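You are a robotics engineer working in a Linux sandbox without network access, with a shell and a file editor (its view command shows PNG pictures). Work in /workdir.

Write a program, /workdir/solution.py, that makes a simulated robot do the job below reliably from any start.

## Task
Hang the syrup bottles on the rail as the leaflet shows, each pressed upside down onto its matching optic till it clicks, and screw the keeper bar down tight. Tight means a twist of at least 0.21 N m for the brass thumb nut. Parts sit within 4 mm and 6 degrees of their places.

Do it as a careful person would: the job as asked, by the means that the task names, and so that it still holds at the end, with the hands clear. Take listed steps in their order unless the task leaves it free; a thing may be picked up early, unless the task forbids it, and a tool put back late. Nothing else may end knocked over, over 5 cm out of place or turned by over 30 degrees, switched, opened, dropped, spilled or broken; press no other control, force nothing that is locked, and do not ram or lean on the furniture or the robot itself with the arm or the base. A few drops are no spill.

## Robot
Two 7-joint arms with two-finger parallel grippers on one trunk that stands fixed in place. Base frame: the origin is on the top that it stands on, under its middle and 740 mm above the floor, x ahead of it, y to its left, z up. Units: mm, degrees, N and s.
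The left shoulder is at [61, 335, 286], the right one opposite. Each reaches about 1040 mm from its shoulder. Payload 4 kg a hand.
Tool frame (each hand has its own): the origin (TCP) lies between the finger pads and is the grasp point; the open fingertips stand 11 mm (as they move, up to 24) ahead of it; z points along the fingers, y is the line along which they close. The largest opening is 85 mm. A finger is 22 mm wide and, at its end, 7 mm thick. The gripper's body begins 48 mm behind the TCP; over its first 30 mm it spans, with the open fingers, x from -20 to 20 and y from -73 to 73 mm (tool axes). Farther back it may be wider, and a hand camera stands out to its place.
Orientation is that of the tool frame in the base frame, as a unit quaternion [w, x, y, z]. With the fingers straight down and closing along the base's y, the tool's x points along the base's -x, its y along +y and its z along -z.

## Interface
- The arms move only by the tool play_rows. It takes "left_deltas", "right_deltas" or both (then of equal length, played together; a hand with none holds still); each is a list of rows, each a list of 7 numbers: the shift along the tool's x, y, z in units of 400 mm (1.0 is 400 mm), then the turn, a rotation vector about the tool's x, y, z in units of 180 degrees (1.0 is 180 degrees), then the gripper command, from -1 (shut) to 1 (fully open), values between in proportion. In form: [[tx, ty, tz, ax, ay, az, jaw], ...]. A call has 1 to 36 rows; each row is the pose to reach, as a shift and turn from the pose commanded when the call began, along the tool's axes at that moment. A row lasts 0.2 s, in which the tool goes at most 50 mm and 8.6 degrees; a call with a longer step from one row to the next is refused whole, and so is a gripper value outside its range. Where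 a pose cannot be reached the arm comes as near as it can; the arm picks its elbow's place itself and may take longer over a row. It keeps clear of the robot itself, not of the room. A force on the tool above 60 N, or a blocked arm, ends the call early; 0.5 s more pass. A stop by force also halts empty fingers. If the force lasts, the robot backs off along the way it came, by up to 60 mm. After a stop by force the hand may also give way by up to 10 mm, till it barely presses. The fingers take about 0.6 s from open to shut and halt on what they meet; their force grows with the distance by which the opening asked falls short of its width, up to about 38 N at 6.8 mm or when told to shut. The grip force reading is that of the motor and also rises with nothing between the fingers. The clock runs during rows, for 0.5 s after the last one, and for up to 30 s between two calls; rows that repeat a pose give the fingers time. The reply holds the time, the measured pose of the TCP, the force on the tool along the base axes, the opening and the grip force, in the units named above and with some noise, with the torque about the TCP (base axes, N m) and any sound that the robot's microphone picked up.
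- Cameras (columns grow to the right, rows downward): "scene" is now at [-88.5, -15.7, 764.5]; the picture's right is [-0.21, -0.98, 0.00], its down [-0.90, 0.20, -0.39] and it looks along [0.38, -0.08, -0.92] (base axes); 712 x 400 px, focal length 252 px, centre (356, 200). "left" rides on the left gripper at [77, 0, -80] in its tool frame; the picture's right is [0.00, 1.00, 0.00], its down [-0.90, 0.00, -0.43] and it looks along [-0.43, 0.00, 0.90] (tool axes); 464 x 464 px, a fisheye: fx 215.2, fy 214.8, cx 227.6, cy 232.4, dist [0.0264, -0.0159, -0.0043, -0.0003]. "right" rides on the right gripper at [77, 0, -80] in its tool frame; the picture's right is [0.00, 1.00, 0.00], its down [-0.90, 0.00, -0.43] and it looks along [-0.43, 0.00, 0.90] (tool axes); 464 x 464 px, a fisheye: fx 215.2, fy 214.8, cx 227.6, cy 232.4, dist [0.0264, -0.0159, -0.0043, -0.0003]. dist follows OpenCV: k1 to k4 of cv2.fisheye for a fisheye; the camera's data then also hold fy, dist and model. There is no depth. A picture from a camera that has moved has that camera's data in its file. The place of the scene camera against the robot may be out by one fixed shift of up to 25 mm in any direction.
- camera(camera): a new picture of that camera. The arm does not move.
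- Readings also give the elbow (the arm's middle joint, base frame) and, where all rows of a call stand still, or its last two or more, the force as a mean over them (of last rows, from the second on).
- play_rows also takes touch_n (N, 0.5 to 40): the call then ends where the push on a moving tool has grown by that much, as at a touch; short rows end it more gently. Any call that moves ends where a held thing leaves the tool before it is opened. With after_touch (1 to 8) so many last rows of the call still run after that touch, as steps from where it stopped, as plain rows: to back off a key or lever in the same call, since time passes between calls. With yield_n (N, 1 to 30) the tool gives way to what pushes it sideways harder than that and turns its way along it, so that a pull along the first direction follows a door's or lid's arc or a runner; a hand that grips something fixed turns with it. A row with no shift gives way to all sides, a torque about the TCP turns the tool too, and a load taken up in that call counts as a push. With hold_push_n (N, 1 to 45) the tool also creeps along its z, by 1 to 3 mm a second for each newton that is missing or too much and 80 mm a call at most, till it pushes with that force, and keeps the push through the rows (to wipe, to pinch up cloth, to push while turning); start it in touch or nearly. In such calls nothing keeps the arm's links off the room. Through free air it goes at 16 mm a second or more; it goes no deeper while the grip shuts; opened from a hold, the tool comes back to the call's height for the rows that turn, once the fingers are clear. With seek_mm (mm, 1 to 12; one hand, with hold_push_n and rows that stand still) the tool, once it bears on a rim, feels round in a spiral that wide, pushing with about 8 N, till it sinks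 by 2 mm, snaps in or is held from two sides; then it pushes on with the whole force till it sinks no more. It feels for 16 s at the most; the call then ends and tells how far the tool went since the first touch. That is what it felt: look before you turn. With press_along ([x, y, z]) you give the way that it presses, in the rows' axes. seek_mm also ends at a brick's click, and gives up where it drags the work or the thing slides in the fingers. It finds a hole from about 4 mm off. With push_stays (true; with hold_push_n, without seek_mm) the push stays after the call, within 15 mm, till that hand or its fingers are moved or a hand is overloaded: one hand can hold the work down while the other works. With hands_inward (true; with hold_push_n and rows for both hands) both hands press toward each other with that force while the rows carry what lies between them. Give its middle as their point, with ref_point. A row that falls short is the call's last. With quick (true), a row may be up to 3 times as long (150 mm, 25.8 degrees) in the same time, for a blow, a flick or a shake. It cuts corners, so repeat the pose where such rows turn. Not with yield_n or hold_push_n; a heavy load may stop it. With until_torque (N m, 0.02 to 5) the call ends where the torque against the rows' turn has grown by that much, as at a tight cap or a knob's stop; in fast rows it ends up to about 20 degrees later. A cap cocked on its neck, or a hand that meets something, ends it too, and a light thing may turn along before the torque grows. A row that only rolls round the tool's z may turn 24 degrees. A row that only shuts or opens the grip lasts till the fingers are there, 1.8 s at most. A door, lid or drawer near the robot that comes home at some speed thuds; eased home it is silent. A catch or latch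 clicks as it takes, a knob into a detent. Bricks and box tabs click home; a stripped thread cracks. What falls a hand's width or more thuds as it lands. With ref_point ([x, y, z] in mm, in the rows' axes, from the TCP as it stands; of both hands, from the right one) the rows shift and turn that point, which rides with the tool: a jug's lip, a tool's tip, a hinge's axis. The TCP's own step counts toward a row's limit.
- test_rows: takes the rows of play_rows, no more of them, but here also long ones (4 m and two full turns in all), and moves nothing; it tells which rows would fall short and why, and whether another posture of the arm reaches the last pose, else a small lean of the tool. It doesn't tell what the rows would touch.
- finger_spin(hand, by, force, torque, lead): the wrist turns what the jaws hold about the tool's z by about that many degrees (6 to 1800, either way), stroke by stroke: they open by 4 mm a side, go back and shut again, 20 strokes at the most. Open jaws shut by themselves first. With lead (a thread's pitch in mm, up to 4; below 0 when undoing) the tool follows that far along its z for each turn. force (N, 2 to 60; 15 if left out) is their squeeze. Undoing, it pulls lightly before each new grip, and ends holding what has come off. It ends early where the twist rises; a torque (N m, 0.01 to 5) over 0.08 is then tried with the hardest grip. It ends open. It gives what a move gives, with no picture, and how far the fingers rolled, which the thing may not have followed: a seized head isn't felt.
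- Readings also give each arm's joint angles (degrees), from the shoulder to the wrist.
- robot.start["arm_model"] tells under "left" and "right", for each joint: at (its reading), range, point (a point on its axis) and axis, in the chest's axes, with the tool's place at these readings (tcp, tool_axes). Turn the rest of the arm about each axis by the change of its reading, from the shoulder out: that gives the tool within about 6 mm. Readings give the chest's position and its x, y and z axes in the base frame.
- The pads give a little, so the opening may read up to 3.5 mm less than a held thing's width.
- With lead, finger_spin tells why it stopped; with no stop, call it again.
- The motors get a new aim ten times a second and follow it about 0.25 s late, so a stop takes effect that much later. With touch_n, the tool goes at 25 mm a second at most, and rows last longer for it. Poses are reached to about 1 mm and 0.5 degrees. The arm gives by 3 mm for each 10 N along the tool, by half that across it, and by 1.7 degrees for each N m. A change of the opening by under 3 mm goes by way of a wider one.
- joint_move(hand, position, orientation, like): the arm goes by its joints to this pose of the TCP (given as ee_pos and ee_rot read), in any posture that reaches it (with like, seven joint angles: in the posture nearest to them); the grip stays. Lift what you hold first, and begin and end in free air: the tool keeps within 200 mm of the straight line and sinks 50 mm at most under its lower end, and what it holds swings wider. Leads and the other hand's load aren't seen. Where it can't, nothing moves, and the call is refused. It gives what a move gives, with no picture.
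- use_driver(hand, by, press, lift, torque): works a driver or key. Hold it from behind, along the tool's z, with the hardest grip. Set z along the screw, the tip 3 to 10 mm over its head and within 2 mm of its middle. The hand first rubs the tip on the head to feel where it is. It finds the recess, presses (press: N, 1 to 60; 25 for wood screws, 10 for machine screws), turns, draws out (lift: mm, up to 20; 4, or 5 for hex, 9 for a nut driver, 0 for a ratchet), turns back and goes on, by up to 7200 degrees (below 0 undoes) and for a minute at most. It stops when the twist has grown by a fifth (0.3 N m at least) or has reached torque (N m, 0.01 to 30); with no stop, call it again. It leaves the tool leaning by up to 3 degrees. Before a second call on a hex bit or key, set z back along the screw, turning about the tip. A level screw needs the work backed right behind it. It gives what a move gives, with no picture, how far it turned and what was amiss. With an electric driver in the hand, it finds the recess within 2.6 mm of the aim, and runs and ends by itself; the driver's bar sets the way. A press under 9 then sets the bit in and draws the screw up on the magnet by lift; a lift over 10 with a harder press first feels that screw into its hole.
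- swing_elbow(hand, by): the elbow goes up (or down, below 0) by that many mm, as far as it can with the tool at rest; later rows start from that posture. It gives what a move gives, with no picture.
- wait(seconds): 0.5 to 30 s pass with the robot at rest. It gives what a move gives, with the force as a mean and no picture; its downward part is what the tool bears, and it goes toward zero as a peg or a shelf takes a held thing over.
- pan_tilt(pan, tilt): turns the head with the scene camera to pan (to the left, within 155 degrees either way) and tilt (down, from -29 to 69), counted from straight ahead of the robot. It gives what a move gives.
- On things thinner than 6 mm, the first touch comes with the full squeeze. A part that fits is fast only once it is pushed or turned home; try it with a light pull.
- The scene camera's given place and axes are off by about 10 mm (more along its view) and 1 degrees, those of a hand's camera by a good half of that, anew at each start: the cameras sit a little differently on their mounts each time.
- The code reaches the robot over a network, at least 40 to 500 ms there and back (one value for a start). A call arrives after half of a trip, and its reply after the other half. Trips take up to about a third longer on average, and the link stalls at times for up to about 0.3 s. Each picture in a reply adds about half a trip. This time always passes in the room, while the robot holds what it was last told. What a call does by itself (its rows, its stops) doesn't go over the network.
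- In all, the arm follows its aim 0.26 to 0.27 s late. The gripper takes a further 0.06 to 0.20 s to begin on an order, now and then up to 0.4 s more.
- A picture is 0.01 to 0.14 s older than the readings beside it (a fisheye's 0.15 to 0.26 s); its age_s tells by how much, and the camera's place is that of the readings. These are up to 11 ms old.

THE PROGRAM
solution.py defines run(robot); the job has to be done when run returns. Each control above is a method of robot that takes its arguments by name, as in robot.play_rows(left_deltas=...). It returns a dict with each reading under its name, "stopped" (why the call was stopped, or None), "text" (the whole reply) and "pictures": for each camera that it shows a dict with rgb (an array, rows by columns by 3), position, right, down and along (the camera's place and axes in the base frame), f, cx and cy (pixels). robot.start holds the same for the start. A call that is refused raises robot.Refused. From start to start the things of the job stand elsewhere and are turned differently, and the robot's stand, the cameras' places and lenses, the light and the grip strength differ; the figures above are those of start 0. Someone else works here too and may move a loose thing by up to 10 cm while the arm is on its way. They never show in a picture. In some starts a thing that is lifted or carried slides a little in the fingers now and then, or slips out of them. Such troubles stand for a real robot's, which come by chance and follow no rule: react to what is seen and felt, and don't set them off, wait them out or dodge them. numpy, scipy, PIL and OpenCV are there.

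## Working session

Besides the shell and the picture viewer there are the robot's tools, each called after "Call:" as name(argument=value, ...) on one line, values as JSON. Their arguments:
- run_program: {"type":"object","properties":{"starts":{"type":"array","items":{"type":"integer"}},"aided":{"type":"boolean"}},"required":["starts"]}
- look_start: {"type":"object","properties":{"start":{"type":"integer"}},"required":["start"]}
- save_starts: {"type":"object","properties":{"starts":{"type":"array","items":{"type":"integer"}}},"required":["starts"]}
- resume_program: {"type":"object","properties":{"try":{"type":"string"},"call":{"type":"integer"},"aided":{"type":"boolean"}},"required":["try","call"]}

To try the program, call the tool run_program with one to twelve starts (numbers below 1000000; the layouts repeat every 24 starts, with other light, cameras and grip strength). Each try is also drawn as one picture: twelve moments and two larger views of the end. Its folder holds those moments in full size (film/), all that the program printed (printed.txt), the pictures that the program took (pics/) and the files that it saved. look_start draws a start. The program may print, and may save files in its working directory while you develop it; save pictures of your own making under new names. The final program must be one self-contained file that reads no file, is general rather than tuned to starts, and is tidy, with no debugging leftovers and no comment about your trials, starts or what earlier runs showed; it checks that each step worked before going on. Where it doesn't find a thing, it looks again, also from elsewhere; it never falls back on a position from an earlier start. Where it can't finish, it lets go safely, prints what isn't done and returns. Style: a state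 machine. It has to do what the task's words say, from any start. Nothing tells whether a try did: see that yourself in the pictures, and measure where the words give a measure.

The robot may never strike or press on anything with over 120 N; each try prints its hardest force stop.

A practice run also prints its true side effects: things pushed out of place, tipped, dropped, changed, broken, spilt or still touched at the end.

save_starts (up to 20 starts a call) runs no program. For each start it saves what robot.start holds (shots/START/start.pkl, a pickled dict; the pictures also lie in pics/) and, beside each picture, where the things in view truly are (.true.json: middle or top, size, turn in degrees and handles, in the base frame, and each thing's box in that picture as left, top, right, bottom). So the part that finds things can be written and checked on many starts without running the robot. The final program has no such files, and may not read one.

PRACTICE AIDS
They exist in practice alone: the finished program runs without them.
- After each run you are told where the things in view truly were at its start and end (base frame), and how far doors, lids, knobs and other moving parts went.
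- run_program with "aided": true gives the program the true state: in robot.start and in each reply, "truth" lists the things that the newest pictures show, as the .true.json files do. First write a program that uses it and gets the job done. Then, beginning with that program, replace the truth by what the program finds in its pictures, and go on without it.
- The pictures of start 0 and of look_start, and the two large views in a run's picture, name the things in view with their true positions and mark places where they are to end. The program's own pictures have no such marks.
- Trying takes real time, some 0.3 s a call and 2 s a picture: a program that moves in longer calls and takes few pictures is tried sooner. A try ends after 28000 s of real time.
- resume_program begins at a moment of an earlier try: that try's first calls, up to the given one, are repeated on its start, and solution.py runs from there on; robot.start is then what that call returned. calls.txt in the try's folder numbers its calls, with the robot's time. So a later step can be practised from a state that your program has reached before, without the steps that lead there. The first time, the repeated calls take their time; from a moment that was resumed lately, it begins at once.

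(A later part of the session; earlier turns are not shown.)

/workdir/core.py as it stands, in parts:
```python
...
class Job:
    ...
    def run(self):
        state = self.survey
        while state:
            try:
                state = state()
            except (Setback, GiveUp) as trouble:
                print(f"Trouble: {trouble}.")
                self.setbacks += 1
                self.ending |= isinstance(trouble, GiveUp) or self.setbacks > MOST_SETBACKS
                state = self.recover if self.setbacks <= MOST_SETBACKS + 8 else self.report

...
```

```bash
cd /workdir && cat src/l_planner.py src/m_rig.py src/n_pilot.py; cat dev/hooks.py
```

```text
PARKED = {"left": np.array([0.0, -12, 90, 88, 0, 90, 0]), "right": np.array([0.0, -12, 90, 88, 0, 90, 0])}
GOOD, NO_WAY = 8.0, -99.0
KEPT_CLEAR = make_solid(((-90, 90), (-90, 90), (-5, 0)))


class Leg:
    """One carry: a hand takes the part by a grip and brings it to goal, a slot's seat or a place on the table."""

    def __init__(self, part, hand, grasp, grip, goal, slot=None):
        self.part, self.hand, self.grasp, self.grip, self.goal, self.slot = part, hand, grasp, grip, goal, slot
        self.rough = bool(part.hand) or is_fallen(part)

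    def adopt(self, gape):
        """Go on with the grip as it is, now that the part has slid in the fingers."""
        seats = self.grasp.seats and abs(gape - self.grasp.width) < 3.5 and self.part.kind != "nut"
        self.grip = inverse(self.part.at)
        self.grasp = Grasp(gape, 20, [(self.grip, 0)], seats)

    @property
    def up(self):
        """The way along which the part comes off its goal."""
        return self.goal[:3, 2] * np.sign(self.goal[2, 2]) if self.slot else EZ

    @property
    def rise(self):
        return OVERLAP[self.part.kind] + HOVER if self.slot else LIFT


class Planner:
    """Chooses hands, grips and postures, for a scene in which the idle arm is parked."""

    def __init__(self, scene, arms):
        self.scene, self.arms, self.failures = scene, arms, []

    def space(self, hand, openings, part=None):
        other = HANDS[hand == HANDS[0]]
        idle = self.arms[other].balls(PARKED[other], FULL_OPENING)
        return Space(self.arms[hand], self.scene.around(part), idle, self.scene.wall, openings)

    def strokes(self, hand, part, grasp, tools, rise, placing):
        """Rate the strokes that take the part up, or put it down, at these tool poses."""
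        space = self.space(hand, (grasp.width, grasp.opening), part)
        raised, back = shifted(tools, rise * EZ), tools @ pose(-BACK * EZ)
        stations = [tools, *((raised, back) if placing else (back, raised)), tools @ pose(-BACK / 2 * EZ)]
        return rate_strokes(space, stations)

    def merits(self, hand, part, grasp, places, rise=LIFT, grips=slice(None)):
        """The merit of each grip (columns) with the part at each place (rows)."""
        tools = places[:, None] @ grasp.grips[grips]
        _, first, same = np.unique(tools.reshape(-1, 16).round(3) + 0.0, axis=0, return_index=True, return_inverse=True)
        index, merit, _ = self.strokes(hand, part, grasp, tools.reshape(-1, 4, 4)[first], rise, False)
        best = np.full(len(first), NO_WAY)
        np.maximum.at(best, index, merit)
        merits = best[same].reshape(tools.shape[:2])
        for failed in (tool for name, tool in self.failures if name == hand):
            alike = np.einsum("...ij,ij", tools[..., :3, :3], failed[:3, :3]) > 2.85
            merits -= 10 * (alike & (norm(tools[..., :3, 3] - failed[:3, 3]) < 25))
        return merits

    def rate(self, part, grasps):
        return {(hand, grasp): self.merits(hand, part, grasp, part.at[None])[0] for hand in HANDS for grasp in grasps}

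    def picks(self, part):
        picks = self.rate(part, GRASPS[part.kind])
        if part.kind in CRAMPED and max(merits.max() for merits in picks.values()) < GOOD:
            picks.update(self.rate(part, [CRAMPED[part.kind]]))
        return picks

    def goals(self, slot):
        return np.array([self.scene.seat(slot) @ upright(0, 0, 0, yaw) for yaw in SYMMETRIES.get(slot.kind, [0])])

    def aims(self, leg):
        return self.goals(leg.slot) if leg.slot else leg.goal[None]

    def places(self, slot, part=None):
        part = part or Thing(slot.kind, SHAPES[slot.kind], np.eye(4))
        return {(hand, grasp): self.merits(hand, part, grasp, self.goals(slot), OVERLAP[slot.kind] + HOVER)
                for hand in HANDS for grasp in GRASPS[slot.kind] if grasp.seats}

    def direct(self, part, slot, picks, places):
        """The best single carry to the slot, with its merit."""
        best = (NO_WAY / 2, None)
        for (hand, grasp), merits in places.items():
            both = np.minimum(merits, picks[hand, grasp]) - grasp.costs
            i, j = np.unravel_index(both.argmax(), both.shape)
            if both[i, j] > best[0]:
                best = (both[i, j], Leg(part, hand, grasp, grasp.grips[j], self.goals(slot)[i], slot))
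        return best

    def spots(self, part, near, count=14):
        """Roomy places on the table, spread out, the nearest to a point and to the stand first."""
        points = GROUND[::5, ::5].reshape(-1, 3)
        points = points[(inset(self.scene.stand, points) > 90) & (points[:, 0] > 120)]
        for _, failed in self.failures:
            points = points[norm((points - failed[:3, 3])[:, :2]) > 50]
        room = np.minimum(clearance(self.scene.around(part), points + 10 * EZ), 110)
        worth = room - (norm(points - near) + norm(points - self.scene.stand.middle)) / 20
        chosen = []
        for point in points[room > 55][np.argsort(-worth[room > 55])]:
            if len(chosen) < count and all(norm(point - other) > 70 for other in chosen):
                chosen.append(point)
        return chosen

    def stops(self, part, spot, lies):
        """The poses in which a part has room at this spot, lying in one of these ways."""
        poses = np.array([upright(*spot, yaw) @ lie for lie in lies for yaw in range(0, 360, 30)])
        inside = inset(self.scene.stand, apply(poses, LOAD_BALLS[part.kind][:, :3])) > 60
        return poses[(inside & (load_gaps(part, poses, self.scene.around(part)) > 25)).all(1)]

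    def put_aside(self, leg, near):
        """A carry that puts the held part down on the table, upright if it can be; None if there is none."""
        part = leg.part
        on_side = [part.shape.resting(turn(EY, 90) @ turn(EZ, roll)) for roll in range(0, 360, 90)]
        over_fingers = [part.shape.resting(turn(EY, way) @ leg.grip[:3, :3].T) for way in (180, 150, -150)]
        for lies in ([np.eye(4)], on_side, over_fingers, shifted(np.array(over_fingers), 25 * EZ)):
            stops = np.vstack([np.zeros((0, 4, 4))] + [self.stops(part, spot, lies) for spot in self.spots(part, near)])
            index, merit, _ = self.strokes(leg.hand, part, leg.grasp, stops @ leg.grip, LIFT, placing=True)
            if len(index):
                best = index[(np.minimum(merit, 22) - norm(stops[index, :3, 3] - near) / 100).argmax()]
                return Leg(part, leg.hand, leg.grasp, leg.grip, stops[best])
        return None

    def in_place(self, part, grasps, slot=None):
        """The best way to take hold of a part that is not to be lifted; None if there is none."""
        (hand, grasp), merits = max(self.rate(part, grasps).items(), key=lambda pick: (pick[1] - pick[0][1].costs).max())
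        if merits.max() <= NO_WAY:
            return None
        goal = pose(self.scene.seat(slot, hung=True)[:3, 3], part.at[:3, :3]) if slot else part.at
        return Leg(part, hand, grasp, grasp.grips[(merits - grasp.costs).argmax()], goal, slot)

    def by_table(self, part, picks, places, lies=(np.eye(4),)):
        """The best carry to a place on the table, with its merit; given places, a second carry must reach one of them."""
        def shortlist(merits, grasp):
            worth = merits - grasp.costs
            return np.argsort(-worth)[:min(10, int((merits > NO_WAY).sum()))]

        places = {way: merits.max(0) for way, merits in places.items()}
        best = (NO_WAY / 2, None)
        for spot in self.spots(part, part.middle):
            stops = self.stops(part, spot, lies)
            onward = np.full(len(stops), NO_WAY if places else 30.0)
            for (hand, grasp), merits in places.items():
                some = shortlist(merits, grasp)
                if len(some) and len(stops):
                    worth = np.minimum(self.merits(hand, part, grasp, stops, grips=some), merits[some]) - grasp.costs[some]
                    onward = np.maximum(onward, worth.max(1))
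            stops, onward = stops[onward > best[0]], onward[onward > best[0]]
            for (hand, grasp), merits in picks.items():
                some = shortlist(merits, grasp)
                if len(some) and len(stops):
                    worth = np.minimum(self.merits(hand, part, grasp, stops, grips=some), merits[some]) - grasp.costs[some]
                    worth = np.minimum(worth, onward[:, None]) + 0.1 * np.maximum(worth, onward[:, None])
                    i, j = np.unravel_index(worth.argmax(), worth.shape)
                    if worth[i, j] > best[0]:
                        best = (worth[i, j], Leg(part, hand, grasp, grasp.grips[some[j]], stops[i]))
            if best[0] > GOOD + 8:
                break
        return best

    def toward_upright(self, part):
        """The carry that stands a fallen part up, or else brings it to where that can be done; None if there is none."""
        grasp, lies = righting(part)
        _, leg = self.by_table(part, self.rate(part, [grasp]), {}, lies)
        if leg:
            return leg
        stops = np.vstack([self.stops(part, spot, lies) for spot in self.spots(part, part.middle)[:4]])
        places = {(hand, grasp): self.merits(hand, part, grasp, stops) for hand in HANDS}
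        return self.by_table(part, self.rate(part, list(moving(part))), places, [part.shape.resting(part.at[:3, :3])])[1]

    def next_leg(self, slots, parts):
        """The next carry toward one of these slots, the hardest slot first; None if there is none."""
        for part in parts:
            slot = self.scene.slot_under(part)
            if slot:
                return self.in_place(part, [grasp for grasp in GRASPS[part.kind] if grasp.seats], slot)
            if is_tipped(part):
                return self.in_place(part, [astride(part)])
        for leg in filter(None, map(self.toward_upright, filter(is_fallen, parts))):
            return leg
        parts = [part for part in parts if not is_fallen(part)]
        picks = {part: self.picks(part) for part in parts}
        places = {slot: self.places(slot, next((p for p in parts if slot.colour and p.colour == slot.colour), None))
                  for slot in slots}
        ease = {slot: max((m - way[1].costs).max() for way, m in places[slot].items()) for slot in slots}
        for slot in sorted((slot for slot in slots if ease[slot] > NO_WAY / 2), key=ease.get):
            fitting = [part for part in parts if part.colour == slot.colour]
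            best = max([(NO_WAY / 2, None)] + [self.direct(part, slot, picks[part], places[slot]) for part in fitting],
                       key=lambda option: option[0])
            if best[0] < min(GOOD, ease[slot] - 6) and fitting:
                part = max(fitting, key=lambda p: max((m - way[1].costs).max() for way, m in picks[p].items()))
                detour = self.by_table(part, picks[part], places[slot])
                best = detour if detour[0] > best[0] + 8 else best
            if best[1]:
                return best[1]
        return None

    def supposing(self, absent=(), present=()):
        """A planner for the scene without some of its parts, or with more things in it."""
        planner = copy.copy(self)
        planner.scene = copy.copy(self.scene)
        planner.scene.parts, planner.scene.fixtures = without(self.scene.parts, *absent), [*self.scene.fixtures, *present]
        return planner

    def make_room(self, part):
        """A carry that takes away a loose neighbour that keeps the hands off this part; None if there is none."""
        def choice(*absent):
            return sum((merits > NO_WAY).sum() for merits in self.supposing(absent).rate(part, holds(part)).values())

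        gaps = {other: load_gaps(part, part.at, [other]).min() for other in without(self.scene.loose, part)}
        near = [other for other in sorted(gaps, key=gaps.get) if gaps[other] < 110]
        if choice(*near) <= choice():
            return None
        planner = self.supposing(present=[Thing("kept clear", KEPT_CLEAR, upright(*part.middle[:2]))])
        for other in sorted(near, key=choice, reverse=True):
            if is_tipped(other):
                leg = self.in_place(other, [astride(other)])
            else:
                lie = other.shape.resting(other.at[:3, :3]) if is_fallen(other) else np.eye(4)
                _, leg = planner.by_table(other, self.rate(other, holds(other)), {}, [lie])
            if leg:
                return leg
        return None
AT_REST = np.zeros((10, 3))


class Setback(Exception):
    """A step did not work out; the job takes stock and tries again."""


class Refusal(Setback):
    """There is no way to make a move; nothing was touched."""


class Hand:
    """One arm with its gripper and camera: what it reads, and the calls that move it."""

    def __init__(self, name, rig):
        self.name, self.rig, self.arm = name, rig, Arm(name, rig.robot.start)
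        self.camera, self.opening = Camera(name), FULL_OPENING
        self.bias = np.zeros(3)

    def read(self, what):
        return np.array(self.rig.now[f"{self.name}_{what}"], float)

    @property
    def joints(self):
        return self.read("joint angles")

    @property
    def width(self):
        return float(self.read("gripper_width"))

    @property
    def gape(self):
        """The distance between the pads' faces, which give a little under a grip."""
        return self.width + (1.5 if self.opening == 0 else 0.0)

    @property
    def tool(self):
        return pose(self.read("ee_pos") + self.bias, Rotation.from_quat(np.roll(self.read("ee_rot"), -1)).as_matrix())

    @property
    def loaded(self):
        return self.opening == 0 and self.width > 3

    def grips(self, width):
        return self.opening == 0 and abs(self.width - width) <= 3.5

    def view(self, picture):
        return View(picture, self.camera, gripper(self.name, self.gape))

    def picture(self):
        self.rig.call("wait", seconds=0.5)
        view = self.view(self.rig.call("camera", camera=self.name)["pictures"][self.name])
        self.bias = view.tool[:3, 3] - self.read("ee_pos")
        return view

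    def play(self, ways, **options):
        """Play rows of shifts (mm) and turns (degrees) along the tool's axes. Returns why it stopped, if it did."""
        rows = [[*(way / np.repeat([400, 180], 3)).tolist(), self.opening / 42.5 - 1] for way in ways]
        return self.rig.call("play_rows", **{f"{self.name}_deltas": rows}, **options)["stopped"]

    def step(self, change, pace=25.0, rest=0, **options):
        """Move straight by change (a pose in the tool's frame), pace mm a row."""
        way = untwist(change)
        count = int(np.clip(max(norm(way[:3]) / pace, norm(way[3:]) / min(7.0, pace / 2)) + 1, 1, 36 - rest))
        return self.play(np.r_[np.arange(1, count + 1) / count, np.ones(rest)][:, None] * way, **options)

    def shift(self, by, **options):
        return self.step(pose(np.asarray(by, float) @ self.tool[:3, :3]), **options)

    def move(self, goal, **options):
< truncated lines 293-331 >
...ount
            tool = self.arm.forward(q)[0][0]
            try:
                reply = self.rig.call("joint_move", hand=self.name, position=tool[:3, 3].tolist(), like=q.tolist(),
                                      orientation=np.roll(Rotation.from_matrix(tool[:3, :3]).as_quat(), 1).tolist())
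            except Refusal:
                if depth == 2:
                    raise
                self.swing((self.joints + q) / 2, depth + 1)
                self.swing(q, depth + 1)
                continue
            if reply["stopped"]:
                raise Setback(f"the {self.name} arm was stopped: {reply['stopped']}")
            if self.opening == 0 and not self.grips(width):
                raise Setback(f"the {self.name} hand's load has shifted")


class Rig:
    """The robot, with its newest readings."""

    def __init__(self, robot):
        self.robot, self.now, self.sounds = robot, robot.start, ""
        self.hands = {name: Hand(name, self) for name in HANDS}

    def call(self, control, **arguments):
        try:
            reply = getattr(self.robot, control)(**arguments)
        except self.robot.Refused as refusal:
            raise Refusal(f"{control} was refused: {refusal}") from refusal
        self.sounds += "".join(line for line in reply["text"].splitlines() if line.startswith("heard"))
        if "left_ee_pos" in reply:
            self.now = reply
        return reply

    def other(self, hand):
        return self.hands[HANDS[hand.name == HANDS[0]]]
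HEADROOM = 180.0


def novelty(point, views):
    """A rating of the directions from a point, by how far they lie from those of these views."""
    seen = unit(np.array([view.eye[:3, 3] for view in views] + [point - EZ]) - point)
    return lambda ways: angle_between(ways[:, None], seen).min(1).clip(0, 45)


def effort(start, goal):
    """How much it takes to go from one posture to another."""
    return np.abs(goal - start) @ [1, 1, 1, 1, 0.6, 0.6, 0.3] / 60


class Pilot:
    """Takes the arms through free space, one at a time, with the other one parked."""

    def __init__(self, rig, scene, planner):
        self.rig, self.scene, self.planner = rig, scene, planner
        self.rng = np.random.default_rng(0)
        self.unseen = [Thing("unseen", make_solid(((-400, 520), (-900, 450), (0, 255))), np.eye(4))]

    def space(self, hand):
        other = self.rig.other(hand)
        load = next(((t.kind, t.at) for t in self.scene.parts if t.hand == hand.name), None)
        return Space(hand.arm, self.scene.around() + self.unseen,
                     other.arm.balls(other.joints, other.width), self.scene.wall, [max(hand.width, hand.opening)], load)

    def travel(self, hand, postures):
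        """Go to the first of these postures to which there is a way; with a load, over the table if that can be done."""
        for stand, posture in itertools.product([self.scene.stand] * hand.loaded + [None], postures[:4]):
            path = self.space(hand).route(hand.joints, posture, self.rng, stand)
            if path:
                with contextlib.suppress(Refusal):
                    for waypoint in path[1:]:
                        hand.swing(waypoint)
                    return
        raise Refusal(f"the {hand.name} arm has no way to its goal")

    def park(self, hand):
        posture = np.r_[PARKED[hand.name][:6], np.clip(hand.joints[6], -120, 120)]
        if np.abs(hand.joints - posture)[:6].max() > 10:
            self.travel(hand, [posture])

    def engage(self, name):
        hand = self.rig.hands[name]
        self.park(self.rig.other(hand))
        return hand

    def withdraw(self, hand):
        """Draw an empty hand back, or else up, if that leads into the clear."""
        space, share = self.space(hand), np.linspace(0.3, 1, 4)[:, None]
        ways = (-BACK * hand.tool[:3, 2], BACK * EZ)
        gaps = [space.hand_gap(shifted(np.tile(hand.tool, (4, 1, 1)), share * way), cap=10.0).min() for way in ways]
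        if max(gaps) >= min(0, space.hand_gap(hand.tool[None])[0]):
            hand.shift(ways[int(gaps[1] > gaps[0] + 2)], pace=10, touch_n=8)

    def enter(self, leg, tools, rise, placing, onward=None):
        """Go to the entry of the best stroke to one of these tool poses, and return that pose's index.

        Given the merits and postures of the strokes that may come next, a short way there counts too.
        """
        hand = self.rig.hands[leg.hand]
        index, merit, postures = self.planner.strokes(leg.hand, leg.part, leg.grasp, tools, rise, placing)
        if not len(index):
            raise Setback(f"the {hand.name} hand has no room for the {leg.part}")
        cost = (3 if placing else 1) * effort(hand.joints, postures) - merit
        if onward and len(onward[0]):
            cost += (3 * effort(postures[:, None], onward[1]) - onward[0]).min(1)
        best = np.argsort(cost)
        best = best[index[best] == index[best[0]]]
        self.travel(hand, postures[best])
        return index[best[0]]

    def go_to_take(self, leg):
        _, *onward = self.planner.strokes(leg.hand, leg.part, leg.grasp, self.planner.aims(leg) @ leg.grip, leg.rise, True)
        self.enter(leg, (leg.part.at @ leg.grip)[None], LIFT, False, onward)

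    def go_to_put(self, leg):
        goals = self.planner.aims(leg)
        leg.goal = goals[self.enter(leg, goals @ leg.grip, leg.rise, True)]

    def look_from(self, hand, tool):
        """A picture from this tool pose."""
        postures, _ = hand.arm.postures(tool[None])
        postures = postures[(hand.arm.room(postures) > 8) & (self.space(hand).gap(postures) > 15)]
        self.travel(hand, postures[np.argsort(effort(hand.joints, postures))])
        return hand.picture()

    def look_at(self, point, distance, leans, worth):
        """A picture of a point from above the loose things; worth rates the directions from the point to the eye."""
        turns = np.array([grip((0, 0, 0), heading, lean, 0) for heading in range(0, 360, 20) for lean in leans])
        outward = -(turns @ MOUNT)[:, :3, 2]
        tools = shifted(turns, point + distance * outward - (turns @ MOUNT)[:, :3, 3])
        tools[:, 2, 3] = np.maximum(tools[:, 2, 3], HEADROOM + 15)
        eyes = (tools @ MOUNT)[:, :3, 3]
        around = point + lattice((20, 20), (20, 20))
        others = [t for t in self.scene.around() if clearance([t], point) > 5]
        clear = np.array([1 - np.any([t.shape.hides(apply(inverse(t.at), around), apply(inverse(t.at), eye))
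                                      for t in others], axis=0).mean() for eye in eyes])
        value = worth(unit(eyes - point)) + 40 * clear
        options = []
        for hand in self.rig.hands.values():
            space = self.planner.space(hand.name, [FULL_OPENING])
            index, merit, postures = rate_strokes(space, [tools])
            rating = value[index] + np.minimum(merit, 24) - effort(hand.joints, postures) - 30 * (space.gap(postures) < 20)
            options += [(rating[i], hand.name, postures[i]) for i in np.argsort(-rating)[:15:5]]
        for _, name, posture in sorted(options, key=operator.itemgetter(0), reverse=True):
            with contextlib.suppress(Refusal):
                hand = self.engage(name)
                hand.open_to(FULL_OPENING)
                self.travel(hand, [posture])
                return hand.picture()
        raise Refusal("no hand can look there")

# ---- development hooks
import sys as _sys, time as _time, pickle as _pickle
np.set_printoptions(suppress=True, precision=1, linewidth=200)
_LOG = open('log.txt', 'w')
def _log(*a): print(*a, file=_LOG, flush=True)
def _near(T, p):
    j = _JOB[0]
    kind = j.missing[0].kind if j.missing and j.scene.stand else j.leg.part.kind if j.leg else '?'
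    T = [t for t in T or [] if kind in t['name']]
    return sorted(T, key=lambda t: norm(np.array(t['centre']) - p))[:1]
_call = Rig.call
def _logged(self, control, **k):
    self.n = getattr(self, 'n', 0) + 1
    try: r = _call(self, control, **k)
    except Refusal as e:
        self.n -= 1; _log('   refused', control, e, np.array(k.get('like', [])), 'from', np.array(self.now[k.get('hand', 'left') + '_joint angles'])); raise
    opts = {a: b for a, b in k.items() if a in ('touch_n', 'hold_push_n', 'seek_mm', 'by', 'torque', 'until_torque')}
    h = k.get('hand') or k.get('camera') or ('left' if 'left_deltas' in k else 'right')
    extra = [l for l in r['text'].split('\n') if not l.startswith(('left_', 'right_', 'time', 'chest', 'head', 'truth', 'picture', 'stopped', 'left joints', 'right joints')) and l.strip()]
    if control == 'camera': self.truth = r.get('truth'); _log(f'   #{self.n} pic {h}', *[(t['centre'], t['yaw'], t.get('tilt', 0), t['foot_top_z']) for t in _near(self.truth, self.now[h + '_ee_pos'])])
    elif control == 'finger_spin': _log(f'   #{self.n} spin', k['by'], np.array(r[h + '_ee_pos']), 'w', r[h + '_gripper_width'], r[h + '_finger_force'], {a: b for a, b in r.items() if not a.startswith(('left_', 'right_', 'text', 'truth', 'pictures', 'chest', 'head'))})
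    elif opts or r['stopped'] or any('sound' in l or 'heard' in l for l in extra):
        _log(f'   #{self.n} {control} {opts} pos', np.array(r[h + '_ee_pos']), 'F', np.array(r[h + '_ft_force']), 'w', r[h + '_gripper_width'], '|', str(r['stopped']).replace('the force on the tool changed by as much as was asked; the commanded pose now lies on the row\'s line, as far along as the tool got', 'TOUCH'), '|', ' / '.join(extra)[:900])
    return r
Rig.call = _logged
def _state(name):
    f = getattr(Job, name)
    def g(self):
        _JOB[0] = self
        _log(f'{name} #{getattr(self.rig, "n", 0)} t={self.rig.now["time"]:.0f} cpu={_time.process_time():.0f} wall={_time.strftime("%M:%S")}', *([self.leg.part, self.leg.hand, self.leg.slot, 'z', (self.leg.goal @ self.leg.grip)[:3, 2] * 10] if name == 'approach' else []))
        if name == 'choose':
            S = self.scene
            _pickle.dump(dict(things=[(t.kind, t.at, t.colour) for t in S.things[4:]], slots=[(s.kind, s.y, s.colour, S.parts.index(s.part) if s.part else None) for s in S.slots],
                 cams={n: (h.camera.mount, h.camera.table_hue, h.camera.offset) for n, h in self.rig.hands.items()}, labelled=[S.parts.index(p) for p in self.labelled if p in S.parts]), open(f'state_{getattr(self.rig, "n", 0)}.pkl', 'wb'))
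            if STOP and S.next_slots and S.next_slots[0].kind == STOP: return None
        return f(self)
    setattr(Job, name, g)
_JOB = [None]
for _n in [n for n, v in vars(Job).items() if n in 'survey search choose read_label approach reach level grasp carry set_down align insert press screw release settle inspect finish recover retry'.split()]: _state(_n)
_pic = Hand.picture
def _picture(self):
    v = _pic(self); j = _JOB[0]
    _pickle.dump(dict(things=[(t.kind, t.at, t.colour, t.hand) for t in j.scene.things[4:]], mount=self.camera.mount, offset=self.camera.offset, hue=self.camera.table_hue, gape=self.gape, hand=self.name,
                      part=j.scene.things[4:].index(j.leg.part) if j.leg and j.leg.part in j.scene.things else None, truth=self.rig.truth), open(f'pic_{self.rig.n}.pkl', 'wb'))
    return v
Hand.picture = _picture
def _wrap(name):
    f = globals()[name]
    def g(part, *a, **k):
        r = f(part, *a, **k)
        if r[0] is not None and name.startswith('follow'): _log(f'   {name} {part} {r[1]:.2f} change', untwist(inverse(part.pivot) @ r[0].at @ inverse(part.at) @ part.pivot))
        else: _log(f'   {name} {part} {r[1]:.2f}', r[0].middle if r[0] else None, *(['z', r[0].at[:3, 2] * 10] if r[0] else []))
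        return r
    globals()[name] = g
for _n in ('follow_part', 'follow_held', 'find', 'find_held'): _wrap(_n)
_sight = Job.sight
def _sight2(self):
    r = _sight(self)
    _log('   sight: move', r[:3, 3] - self.hand.tool[:3, 3], 'seat off', (r @ self.leg.part.at - self.leg.goal)[:3, 3], 'in hand', untwist(self.leg.part.at @ self.leg.grip), 'home', r[:3, 3] - self.hand.bias)
    return r
Job.sight = _sight2
_sm = seated_merit
def seated_merit(*a):
    r = _sm(*a); _log(f'   seated {r:.2f}'); return r
_ttl = turn_to_label
def turn_to_label(*a):
    r = _ttl(*a); _log(f'   label {a[0]} {yaw_of(r[0]) - 90:.1f} {r[1]:.2f}'); return r
_press = Hand.press
def _press2(self, *a, **k):
    r = _press(self, *a, **k); j = _JOB[0]
    _log('   proud %.1f' % j.proud(), 'off', (self.tool - j.home)[:2, 3], 'tool', untwist(inverse(j.home) @ self.tool)[:3]); return r
Hand.press = _press2
_print = print
def print(*a, **k):
    _print(*a, **k)
    if 'file' not in k: _log('PRINT', *a)
STOP = None
def resume(path, n0):
    def run(robot):
        d = _pickle.loads(path); job = Job(robot); S = job.scene
        T = [Thing(k, SHAPES[k], at, c) for k, at, c in d['things']]
        S.set_stand(T[0], {'green': 88.0, 'yellow': 0.0, 'red': -88.0})
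        S.fixtures += [t for t in T if t.kind in ('leaflet', 'rest')]; S.parts = [t for t in T if t.kind not in ('stand', 'leaflet', 'rest')]
        for s, (_, _, _, i) in zip(S.slots, d['slots']): s.part = None if i is None else S.parts[i]
        for n, (m, hue, *off) in d['cams'].items():
            h = job.rig.hands[n]; h.camera.mount, h.camera.table_hue = m, hue; h.camera.offset = off[0] if off else np.zeros(3); h.opening = min(85.0, round(h.width))
        job.labelled = [S.parts[i] for i in d['labelled']]; job.missing = []; job.pilot.unseen = []
        job.rig.n = n0; job.survey = job.choose; job.run()
    return run
_home_in = Hand.home_in
def _home_in2(self, goal, *a):
    n = self.rig.n; _home_in(self, goal, *a); _log('   home_in', self.rig.n - n, (self.tool - goal)[:3, 3], untwist(inverse(goal) @ self.tool)[3:])
Hand.home_in = _home_in2
ONLY = None
_set_stand = Scene.set_stand
def _set_stand2(self, stand, order):
    _set_stand(self, stand, order); self.order = order
    if ONLY: self.slots = [s for s in self.slots if s.kind in ONLY]
Scene.set_stand = _set_stand2
DROPS = []
_travel = Pilot.travel
def _travel2(self, hand, postures):
    j = _JOB[0]
    if hand.loaded and j.leg and j.leg.slot and j.leg.part.kind in DROPS:
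        path = self.space(hand).route(hand.joints, postures[0], self.rng)
        if path:
            DROPS.remove(j.leg.part.kind)
            share = np.random.default_rng(int(j.rig.now['time'] * 10)).uniform(0.05, 0.95) * (len(path) - 1); i = int(share)
            for w in path[1:i + 1] + [path[i] + (path[i + 1] - path[i]) * (share - i)]: hand.swing(w)
            _log('   TEST DROP at', apply(hand.tool, j.leg.part.middle))
            hand.open_to(hand.width + 12); hand.open_to(0)
            raise Setback('test drop')
    return _travel(self, hand, postures)
Pilot.travel = _travel2
CONFIG = []
_init = Job.__init__
def _init2(self, robot):
    p = np.r_[robot.start['left_ee_pos'], robot.start['right_ee_pos']]
    for q, c in CONFIG:
        if norm(p - q) < 3: globals().update(c); _log('config', c)
    _init(self, robot)
Job.__init__ = _init2
```

```bash
cd /workdir && export OMP_NUM_THREADS=1 OPENBLAS_NUM_THREADS=1 && cat > dev/e1.py <<'EOF'
from dev.ed import *
sub('p_job.py', "except (Setback, GiveUp) as trouble:", "except Exception as trouble:")
EOF
python -m dev.e1; sh mk.sh > core.py; sed -n 1,200p dev/n2.py; cat src/h_fit.py; python -m dev.h1 023_start74:491
```

```text
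from dev.ld import *
import sys
K=sys.argv[1]
for run in [r[5:] for r in sorted(glob.glob('runs/02[0-2]_*'))]:
    try: P=pics(run)
    except Exception: continue
    out=[]
    for n in P:
        d=pickle.load(open(f'runs/{run}/pic_{n}.pkl','rb'))
        if d['part'] is not None and d['things'][d['part']][0]==K:
            v,T,p,d=load2(run,n); O=without(T,p); tr=truth_of(p,d,v)
            if not tr or tr['tilt']>5 or norm(tr['centre']-apply(v.place_of(p),p.shape.middle))>8: continue
            if p.hand:
                f,m=follow_held(p,v,O); out.append('H%.2f %.1f %.1f'%(m,*untwist(f.at@inverse(p.at))[[0,2]]))
            elif p.middle[2]>200: out.append('S%.2f'%seated_merit(p,v,O))
            else:
                f,m=follow_part(p,v,O); out.append('F%.2f %.1f'%(m,norm((f.middle-tr['centre'])[:2])))
    if out: print(run,' | '.join(out))
STILL = np.zeros((1, 3))
# How far a pose may be off, along and about the axes of the thing's pivot.
ON_TABLE = (10, 10, 0.05, 0.02, 0.02, 10)
FALLEN = (10, 10, 1, 1.5, 1.5, 10)
LEANING = (10, 10, 4, 15, 15, 10)
BAR_ON_TABLE = (5, 5, 0.5, 0.3, 2, 3)
BAR_ANYHOW = (5, 5, 3, 2, 8, 3)
IN_PLACE = (2, 2, 0.7, 0.3, 0.3, 0.5)
IN_FINGERS = (0.4, 0.02, 0.4, 0.01, 0.3, 0.01)
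SLID = (1.5, 0.02, 1.5, 0.01, 1.5, 0.01)
AT_HAND = (0.15, 0.15, 0.15, 0.05, 0.05, 0.05)
CAMERA_FREEDOM = (5, 5, 8, 0.7, 0.7, 0.7, 0.5, 0.5, 0.3)
AS_SEEN = (0.4, 0.4, 0.4, 0.01, 0.3, 0.01)


def lattice(*spans):
    """Shifts on a grid; each span is (half width, step)."""
    axes = [np.arange(-int(half / step), int(half / step) + 1) * step for half, step in spans]
    return np.stack(np.meshgrid(*axes, *[[0.0]] * (3 - len(spans))), -1).reshape(-1, 3)


def stretch(way, half, step):
    """Shifts along one line."""
    return lattice((half, step))[:, :1] * unit(way)


def without(things, *left_out):
    return [thing for thing in things if all(thing is not other for other in left_out)]


def search(thing, views, others, seeds, moves, blur=1.2):
    """The best pose among the seeds and their moves, and how well the views bear it out, from 0 to 1."""
    slack = norm(moves).max() + max(norm(apply(seed, thing.shape.middle) - apply(seeds[0], thing.shape.middle)) for seed in seeds)
    blockers = [view.blockers(thing.moved(seeds[0]), without(others, thing), slack) for view in views]
    merits = []
    for seed in seeds:
        sums, counts = map(sum, zip(*[view.support(thing.moved(seed), near, moves, blur) for view, near in zip(views, blockers)]))
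        edges, patches = sums / (counts + [[4], [1]])
        merits.append(0.6 * edges + 0.4 * patches if thing.shape.patches else edges)
    i, j = np.unravel_index(np.argmax(merits), (len(seeds), len(moves)))
    return shifted(seeds[i], moves[j]), float(merits[i][j])


def merit(thing, views, others):
    return search(thing, views, others, [thing.at], STILL, 0.7)[1]


def sharpness(point, view, others):
    """The pixels to the millimetre with which a view shows this point, less for what hides it."""
    points = point + lattice((12, 12), (12, 12))
    blockers = view.blockers(Thing("point", SHAPES["nut"], pose(point)), others)
    return (view.in_sight(points, blockers).mean() + 0.01) * view.scale(point)


def nearest_views(point, views, others, count=4):
    """The views that show this point best."""
    return sorted(views, key=lambda view: -sharpness(point, view, others))[:count]


def edge_terms(view, thing, others, reach):
    """Edge misses in pixels, their weights, and how a twist of the thing or a change of the camera changes them."""
    points, pixels, normals = view.edges(thing, view.blockers(thing, others))
    if not len(points):
        return np.zeros(0), np.zeros(0), np.zeros((0, 6)), np.zeros((0, 9))
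    miss, weight = view.match(pixels, normals, reach)
    p = apply(inverse(view.eye), points)
    slope = np.column_stack([np.sum((view.lens(p + 0.01 * e) - pixels) * normals, 1) / 0.01 for e in np.eye(3)])
    pivot, in_base = view.tool if thing.hand else thing.pivot, slope @ view.eye[:3, :3].T
    own = in_base @ pivot[:3, :3]
    return (miss, weight / (1 + (miss / (0.25 * reach)) ** 2),
            np.hstack([own, np.radians(np.cross(apply(inverse(pivot), points), own))]),
            -np.hstack([slope, np.radians(np.cross(p, slope)), in_base * (not thing.hand)]))


def fit(free, views, others, reaches=(3, 3, 2, 2, 1.5, 1.5), cameras=()):
    """Draw the things onto the pictures' edges, each within its freedom, and correct the named cameras with them."""
    things, split = list(free), 6 * len(free)
    spread = np.concatenate([*free.values(), *[CAMERA_FREEDOM] * len(cameras)])
    gone = np.concatenate([np.zeros(split), *[np.r_[untwist(camera.mount), camera.offset] for camera in cameras]])
    for reach in reaches:
        h, g = np.diag(spread ** -2.0), -gone / spread ** 2
        for (i, thing), view in itertools.product(enumerate(things), views):
            if thing.hand in (None, view.hand):
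                miss, weight, by_thing, by_camera = edge_terms(view, thing, [*without(others, *things), *things], reach)
                j = np.hstack([np.kron(np.arange(len(things)) == i, by_thing),
                               *[by_camera * (camera is view.camera) for camera in cameras]])
                h, g = h + j.T @ (j * weight[:, None]), g + j.T @ (weight * miss)
        change = np.linalg.solve(h, g)
        gone += change
        for thing, step in zip(things, change[:split].reshape(-1, 6)):
            thing.at = thing.pivot @ twist(step) @ inverse(thing.pivot) @ thing.at
        for camera, step in zip(cameras, change[split:].reshape(-1, 9)):
            camera.mount, camera.offset = camera.mount @ twist(step[:6]), camera.offset + step[6:]
023_start74:491 sleeve as carried 0.36 follow 0.42 find 0.48 gape 23.3 [-18.53   0.    33.36  -0.   -30.12  -0.  ]Traceback (most recent call last):
  File "<frozen runpy>", line 203, in _run_module_as_main
  File "<frozen runpy>", line 88, in _run_code
  File "/workdir/dev/e1.py", line 2, in <module>
    sub('p_job.py', "except (Setback, GiveUp) as trouble:", "except Exception as trouble:")
    ~~~^^^^^^^^^^^^^^^^^^^^^^^^^^^^^^^^^^^^^^^^^^^^^^^^^^^^^^^^^^^^^^^^^^^^^^^^^^^^^^^^^^^^
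  File "/workdir/dev/ed.py", line 3, in sub
    s=open(f).read(); assert s.count(a)>=1,(f,a); open(f,'w').write(s.replace(a,b) if n==0 else s.replace(a,b,n))
      ~~~~^^^
FileNotFoundError: [Errno 2] No such file or directory: 'src/p_job.py.py'
```

```bash
cd /workdir && cat src/i_find.py
```

```text
SURE, LIKELY, PRESENT, FAINT = 0.6, 0.53, 0.45, 0.33
BY_MERIT = operator.itemgetter(1)
CELL = 4.0
GROUND = np.stack(np.meshgrid(np.arange(-200, 600, CELL), np.arange(-900, 600, CELL), [0.0], indexing="ij"), -1)[:, :, 0]


def rough_calibration(view):
    """Learn a camera's place from the finger pads in its picture, and the table's hue in it."""
    edges = pads(view.hand)
    at, _ = search(edges, [view], [], [np.eye(4)], lattice((16, 2), (16, 2), (24, 2.5)), blur=2.0)
    at, _ = search(edges, [view], [], [at], lattice((3, 0.75), (3, 0.75), (4.5, 1.5)))
    view.camera.mount = pose(-at[:3, 3] @ MOUNT[:3, :3])
    fit({edges: [0.01] * 6}, [view], [], cameras=[view.camera])
    points = view.tool[:3, 3] * [0, 1, 0] + 280 * EX + lattice((100, 10), (200, 10))
    red, blue = view.hues
    view.camera.table_hue = float(np.median(sample(blue - red, view.project(points[view.in_sight(points, [view.screen])]))))


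def chart(views, tone, z, known=(), floor=0.0):
    """How far the views agree that each place of the ground grid has this tone at this height, but for known things."""
    points = (GROUND + z * EZ).reshape(-1, 3)
    total, weight = np.zeros(len(points)), np.full(len(points), 0.05)
    for view in views:
        pixels = view.project(points)
        w = np.minimum(view.scale(points), 0.6) * sample(view.clear(known, floor), pixels)
        total, weight = total + w * view.tone(tone, pixels), weight + w
    return np.float32(total / weight).reshape(GROUND.shape[:2])


def spread(image, x, y=None):
    return cv2.GaussianBlur(image, (0, 0), (y or x) / CELL, sigmaY=x / CELL)


def peaks(image, count, apart):
    top = (image == ndimage.maximum_filter(image, int(2 * apart / CELL) + 1)) & (image > 0.1 * image.max())
    return GROUND[top][np.argsort(-image[top])[:count]]


def best_of(thing, views, others, trials, freedom=ON_TABLE, blur=1.5):
    """Search each trial (seeds, moves), fit the most promising ones, and return the best thing with its merit."""
    found = sorted((search(thing, views, others, *trial, blur) for trial in trials), key=BY_MERIT, reverse=True)
    best = (None, -1.0)
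    for at, rough in found[:3]:
        if rough > found[0][1] - 0.05:
            candidate = thing.moved(at)
            candidate.views = list(views)
            fit({candidate: freedom}, views, others)
            best = max(best, (candidate, merit(candidate, views, others)), key=BY_MERIT)
    return best


def find_stand(views, others):
    """The stand, by its three labels in a row."""
    labels = [spread(chart(views, colour, PLATE_TOP), 9, 14) for colour in COLOURS]
    cells = int(PITCH / CELL)
    rows = np.max([np.roll(a, cells, 1) * b * np.roll(c, -cells, 1) for a, b, c in itertools.permutations(labels)], axis=0)
    trials = [([upright(*label, yaw) @ upright(-47, 0) for yaw in range(-10, 11, 2)], lattice((9, 3), (15, 3)))
              for label in peaks(rows, 2, 60)]
    return best_of(Thing("stand", SHAPES["stand"], np.eye(4)), views, others, trials, blur=2.0)


def read_labels(stand, views):
    """Where each colour belongs along the rail."""
    def strength(colour, y):
        points = apply(stand.at, (47, y, PLATE_TOP) + lattice((6, 2), (28, 2)))
        return sum(view.tone(colour, view.project(points)) @ view.in_sight(points, [view.screen], stand) for view in views)

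    strengths = {(colour, y): strength(colour, y) for colour in COLOURS for y in (-PITCH, 0, PITCH)}
    return dict(max((list(zip(COLOURS, ys)) for ys in itertools.permutations((-PITCH, 0, PITCH))),
                    key=lambda order: sum(strengths[place] for place in order)))


def find_leaflet(views, others):
    """The leaflet's board, by the red and the green bottle in its view from above."""
    red, green = (spread(chart(views, colour, 36), 16) for colour in ("red", "green"))
    pairs = np.roll(red, 11, 1) * np.roll(green, -11, 1) * (clearance(others, GROUND + 30 * EZ) > 30)
    lean = pose((17, -101, 6.8), turn(EY, -30))
    trials = [([upright(*panel, yaw) @ lean for yaw in range(-24, 41, 4)], lattice((24, 6), (24, 6)))
              for panel in peaks(pairs, 3, 50)]
    return best_of(Thing("leaflet", SHAPES["leaflet"], np.eye(4)), views, others, trials, blur=2.0)


def clearance(things, points):
    flat = points.reshape(-1, 3)
    return np.min([t.shape.distance(apply(inverse(t.at), flat)) for t in things], axis=0).reshape(points.shape[:-1])


def load_gaps(part, poses, things):
    """How far each of the balls that hold a part keeps from these things, with the part at these poses."""
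    balls = LOAD_BALLS[part.kind]
    return clearance(things, apply(poses, balls[:, :3])) - balls[:, 3]


def inset(stand, points):
    """How far points lie inside the edges of the table on which the stand is."""
    x, y, _ = np.moveaxis(apply(inverse(stand.at), points), -1, 0)
    return np.min([x - TABLE_BACK, TABLE_FRONT - x, TABLE_SIDE - np.abs(y)], axis=0)


def floor_at(points, others):
    """The height of what lies under points: the table, or the stand's plate."""
    x, y, _ = np.moveaxis(apply(inverse(next(t for t in others if t.kind == "stand").at), points), -1, 0)
    return PLATE_TOP * ((np.abs(x) < PLATE_X) & (np.abs(y) < PLATE_Y))


def plausible(guess, others):
    """A guess at a loose part as it is, or without merit if it would stick in another thing."""
    part = guess[0]
    return guess if (load_gaps(part, part.at, others) > -0.7 * LOAD_BALLS[part.kind][:, 3]).all() else (None, 0.0)


def sightings(image, radius, z, others, count):
    """The places of a chart at which a spot of this radius shows, and where other things leave room at this height."""
    image = spread(image, 0.6 * radius) - spread(image, 1.8 * radius)
    lit = image > 0
    image[lit] *= clearance(others, GROUND[lit] + z * EZ) > 9
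    return peaks(image, count, max(12, 1.5 * radius))


# For each kind: the tone that gives it away, that tone's height and radius, and the step in which its turn is tried.
STANDING_SIGNS = {"bottle": ("own", 100, 20, 360), "optic": ("own", 77, 19, 20), "bracket": ("grey", 38, 16, 15),
                  "sleeve": ("bore", 45, 5, 360), "nut": ("bore", 18, 5, 360)}
# The same for a fallen part, and the heights along its own axis at which that tone gathers.
FALLEN_SIGNS = {"bottle": ("own", 30, 22, (12, 55, 98)), "optic": ("own", 26, 19, (42, 70)),
                "bracket": ("grey", 30, 16, (21,)), "sleeve": ("grey", 18, 11, (22,)), "nut": ("yellow", 18, 13, (10,))}


def find_standing(part, views, others, allowed):
    """A part that stands on the table, anywhere on the allowed cells of the ground grid."""
    tone, z, radius, step = STANDING_SIGNS[part.kind]
    image, best = chart(views, part.tone(tone), z) * allowed, (None, 0.0)
    for place in sightings(image, radius, z * (tone != "bore"), others, 8 if tone == "bore" else 4):
        near = nearest_views(place + z * EZ, views, others)
        turns = [upright(*place, yaw) for yaw in range(0, 360, 3 * step)]
        at, _ = search(part, near, others, turns, lattice((15, 3), (15, 3)), 2.0)
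        turns = [at @ upright(0, 0, 0, yaw) for yaw in range(0, 360, step)]
        guess = best_of(part, near, others, [(turns, lattice((4, 2), (4, 2)))])
        best = max(best, plausible(guess, others), key=BY_MERIT)
        if best[1] > SURE:
            break
    return best


def lay(part, views, others, place, heights, reach):
    """The best of all ways in which a part can lie near a place, with one of these heights of its axis over it."""
    place, trials = np.r_[place[:2], floor_at(place, others)], []
    for lie, height in itertools.product([np.eye(4), *LIES[part.kind]], heights):
        marked = shifted(lie, -apply(lie, height * EZ) * [1, 1, 0])
        seeds = [upright(*place, yaw) @ marked for yaw in range(0, 360, 15)]
        at, _ = search(part, views[:2], others, seeds, lattice((reach, 3), (reach, 3)), 2.0)
        trials.append((swung(part.moved(at), steps(8, 4)), lattice((3, 1.5), (3, 1.5))))
    best = best_of(part, views, others, trials, FALLEN)
    leaning = best_of(part, views, others, [([best[0].at], STILL)], LEANING) if len(views) > 1 else best
    return plausible(leaning if leaning[1] > best[1] + 0.04 else best, others)


def find_fallen(part, views, others, allowed):
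    """A part that lies anyhow on the table or on the stand's plate."""
    tone, z, radius, heights = FALLEN_SIGNS[part.kind]
    charts = [chart(views, part.tone(tone), z, others, 0 if tone == "grey" else PLATE_TOP + 0.9)]
    if tone == "grey":
        charts.append(chart(views, "busy", z, others, PLATE_TOP + 0.9) * (floor_at(GROUND, others) > 0))
    best = (None, 0.0)
    for place in np.vstack([sightings(image * allowed, radius, z, others, 3) for image in charts]):
        near = nearest_views(place + z * EZ, views, others, 3)
        best = max(best, lay(part, near, others, place, heights, 12), key=BY_MERIT)
        if best[1] > SURE:
            break
    return best


def swung(part, yaws):
    """A part's poses when it is turned about the upright through its middle."""
    return [part.pivot @ upright(0, 0, 0, yaw) @ inverse(part.pivot) @ part.at for yaw in yaws]


def find_on_seat(part, views, others, seat_pose):
    """A part that has dropped onto its seat, or part of the way."""
    near = nearest_views(apply(seat_pose, part.shape.middle), views, others, 3)
    half = OVERLAP[part.kind] / 2
    return best_of(part, near, others, [([shifted(seat_pose, half * EZ)], stretch(EZ, half, half / 12))], IN_PLACE)


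# How the hues of a bottle's glass differ from those of its label.
TINTS = {"green": (-0.23, -0.25), "yellow": (0.14, -0.55), "red": (0.42, -0.03)}


def turn_to_label(bottle, views, others):
    """The bottle's pose, turned about its axis so that its label lies as seen, and how clearly that shows."""
    angles, heights, tint = np.arange(0, 360, 2), np.arange(30, 73, 6), np.array(TINTS[bottle.colour])
    normals = turn(EZ, angles) @ EX
    points = apply(bottle.at, (24.4 * normals[:, None] + heights[:, None] * EZ).reshape(-1, 3))
    outward = np.repeat(normals @ bottle.at[:3, :3].T, len(heights), 0)
    evidence = np.zeros(len(angles))
    for view in views:
        toward = unit(view.eye[:3, 3] - points)
        facing = np.sum(toward * outward, 1)
        weight = ramp(facing / norm(np.cross(toward, bottle.at[:3, 2])), 0.3, 0.7) * facing * view.scale(points) ** 2
        weight *= view.in_sight(points, view.blockers(bottle, others))
        paper = view.camera.table_hue * np.array([-0.45, 0.5]) - [0.02, 0]
        depth = (sample(np.dstack(view.hues), view.project(points)) - paper) @ tint / (tint @ tint)
        evidence += (weight * np.clip(1 - 2.2 * depth, -1, 1)).reshape(len(angles), -1).mean(1)
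    fits = (np.abs(wrap(angles[:, None] - angles)) <= LABEL_ARC) @ evidence
    best = angles[fits.argmax()]
    return bottle.at @ upright(0, 0, 0, best), fits.max() - fits[np.abs(wrap(angles - best)) >= 10].max()


def lay_bar(bar, views, others, level, moves):
    """The bar near a level pose: flat on its rest or on the table, tipped off its rest, or else lying anyhow."""
    lies = [level @ pose(z * EZ, turn(EY, roll)) @ pose(-bar.shape.middle)
            for z, roll in ((16, 0), (4, 0), (11.5, 32), (11.5, -32))]
    best = max((best_of(bar, views, others, [([lie], moves)], BAR_ON_TABLE) for lie in lies), key=BY_MERIT)
    anyhow = best_of(bar, views, others, [([best[0].at], STILL)], BAR_ANYHOW)
    return anyhow if anyhow[1] > best[1] + 0.04 else best


def find_bar(bar, views, others, allowed):
    """The bar, by its long patch of blue."""
    blobs, count = ndimage.label((chart(views, "blue", 16) * allowed) > 0.3)
    if not count:
        return None, 0.0
    points = GROUND[blobs == np.bincount(blobs.ravel())[1:].argmax() + 1]
    along = np.linalg.svd(points - points.mean(0), full_matrices=False)[2][0]
    reach = points @ along
    middle = points.mean(0) + along * ((reach.max() + reach.min()) / 2 - reach.mean())
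    level = upright(*middle[:2], 0, wrap(np.degrees(np.arctan2(along[1], along[0])) - 90, 180))
    return lay_bar(bar, nearest_views(middle, views, others, 6), others, level, lattice((6, 2), (12, 3)))


def squared(part):
    """A part's pose without the slight lean that a fit leaves, if it stands or lies flat."""
    if part.kind == "bar":
        return part.at if is_tipped(part) else levelled(part)
    return upright(*part.at[:2, 3], 0, yaw_of(part.at)) if part.at[2, 2] > 0.997 and abs(part.at[2, 3]) < 3 else part.at


def find(part, views, others, allowed, anyhow=False, seats=()):
    """The best guess at a part, with its merit: standing on the table, or else lying anyhow or on one of these seats."""
    part = part.moved(np.eye(4))
    finders = [find_bar] if part.kind == "bar" else [find_standing] + [find_fallen] * anyhow
    guesses = [finder(part, views, others, allowed) for finder in finders]
    guesses += [find_on_seat(part, views, others, seat_pose) for seat_pose in seats]
    found, merit_found = max(guesses, key=BY_MERIT)
    if found:
        found.at = squared(found)
    if found and part.kind == "bottle":
        found.at, _ = turn_to_label(found, views, others)
    return found, merit_found


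def find_rest(bar, views, others):
    """The bar's rest, near the bar."""
    rest = Thing("rest", SHAPES["rest"], np.eye(4))
    near = nearest_views(bar.middle, views, others)
    trials = [([upright(*bar.middle[:2]) @ upright(x, 0)], lattice((3, 3), (120, 4))) for x in steps(72, 9)]
    return best_of(rest, near, others, trials)


def calibrate(views, things, others):
    """Fit both cameras' mounts together with the finger pads and these things on the table."""
    cameras = list({view.camera: None for view in views})
    free = {thing: ON_TABLE for thing in things} | {pads(camera.hand): AT_HAND for camera in cameras}
    fit(free, views, others, (4, 4, 3, 3, 2, 2, 1.5, 1.5), cameras)


def follow_part(part, view, others):
    """A loose part near its last pose, from a close picture together with the earlier ones that still hold."""
    standing, angular = part.at[2, 2] > 0.9999 and abs(part.at[2, 3]) < 0.5, part.kind in ("bracket", "optic")
    freedom, moves = ON_TABLE if standing else FALLEN, lattice((6, 1.5), (6, 1.5))
    seeds = swung(part, (0, -5, 5) if angular or not standing else (0,))
    if part.kind == "bottle" and part.at[2, 2] ** 2 > 0.5:
        freedom, seeds = (*freedom[:5], 0.02), seeds[:1]
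    if part.kind == "bar":
        found, merit_found = lay_bar(part, [view], others, shifted(part.pivot, -part.middle * EZ), moves)
    else:
        found, merit_found = best_of(part, [view], others, [(seeds, moves)], freedom)
    if part.views and norm(found.middle - part.middle) < 6 and part.kind != "bar":
        found.at, found.views = between(part.at, found.at, 0.5), [*part.views[:3], view]
        fit({found: freedom}, found.views, others)
    if is_fallen(part) or part.kind == "nut":
        views = [view, *part.views[:2]]
        other, merit_other = lay(part, views, others, found.middle, part.shape.middle[2:], 6)
        if merit_other > merit(found, views, others) + 0.05:
            found, merit_found = other, merit(other, [view], others)
    found.at = squared(found)
    return found, merit_found


def follow_held(part, view, others):
    """A part in the fingers: where it was, unless the picture clearly shows that it has slid or swung."""
    across, upward = np.cross(EY, part.middle - MOUNT[:3, 3]), view.tool[2, :3] * [1, 0, 1]
    swings = [pose(rotation=turn(EY, angle)) @ part.at for angle in steps(12, 4)]
    options = []
    for seeds, moves, freedom, doubt in (([part.at], STILL, IN_FINGERS, 0),
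                                         ([part.at], stretch(across, 3, 0.75), IN_FINGERS, 0.04),
                                         ([part.at], stretch(upward, 18, 0.75), IN_FINGERS, 0.06),
                                         (swings, lattice((12, 1), (0, 1), (12, 1)), SLID, 0.14)):
        found, merit_found = best_of(part, [view], others, [(seeds, moves)], freedom)
        options.append((found, merit_found - doubt))
    return max(options, key=BY_MERIT)


def find_held(part, view, others, gape):
    """A part that may have slid and swung far in the fingers, but still lies between the pads."""
    pad = (0, gape / 2, fingertip(gape) - 19) + lattice((11, 5.5), (0, 1), (18, 6))
    along = part.at[:3, 1 if part.kind == "bar" else 2]
    seeds = [pose(rotation=turn(EY, angle)) @ shifted(part.at, slide * [1, 0, 1])
             for angle in steps(90, 10) for slide in stretch(along, min(1.3 * part.shape.radius, 105), 15)]
    trials = [([seed], lattice((10, 2), (0, 1), (10, 2))) for seed in seeds
              if abs(part.shape.distance(apply(inverse(seed), pad)).min()) < 3.5]
    return best_of(part, [view], others, trials, SLID) if trials else (part, 0.0)


def seated_merit(part, view, others):
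    """How well a picture bears out that a part sits in its place."""
    return best_of(part, [view], others, [([part.at], lattice((3, 1.5), (3, 1.5)))], IN_PLACE)[1]
```

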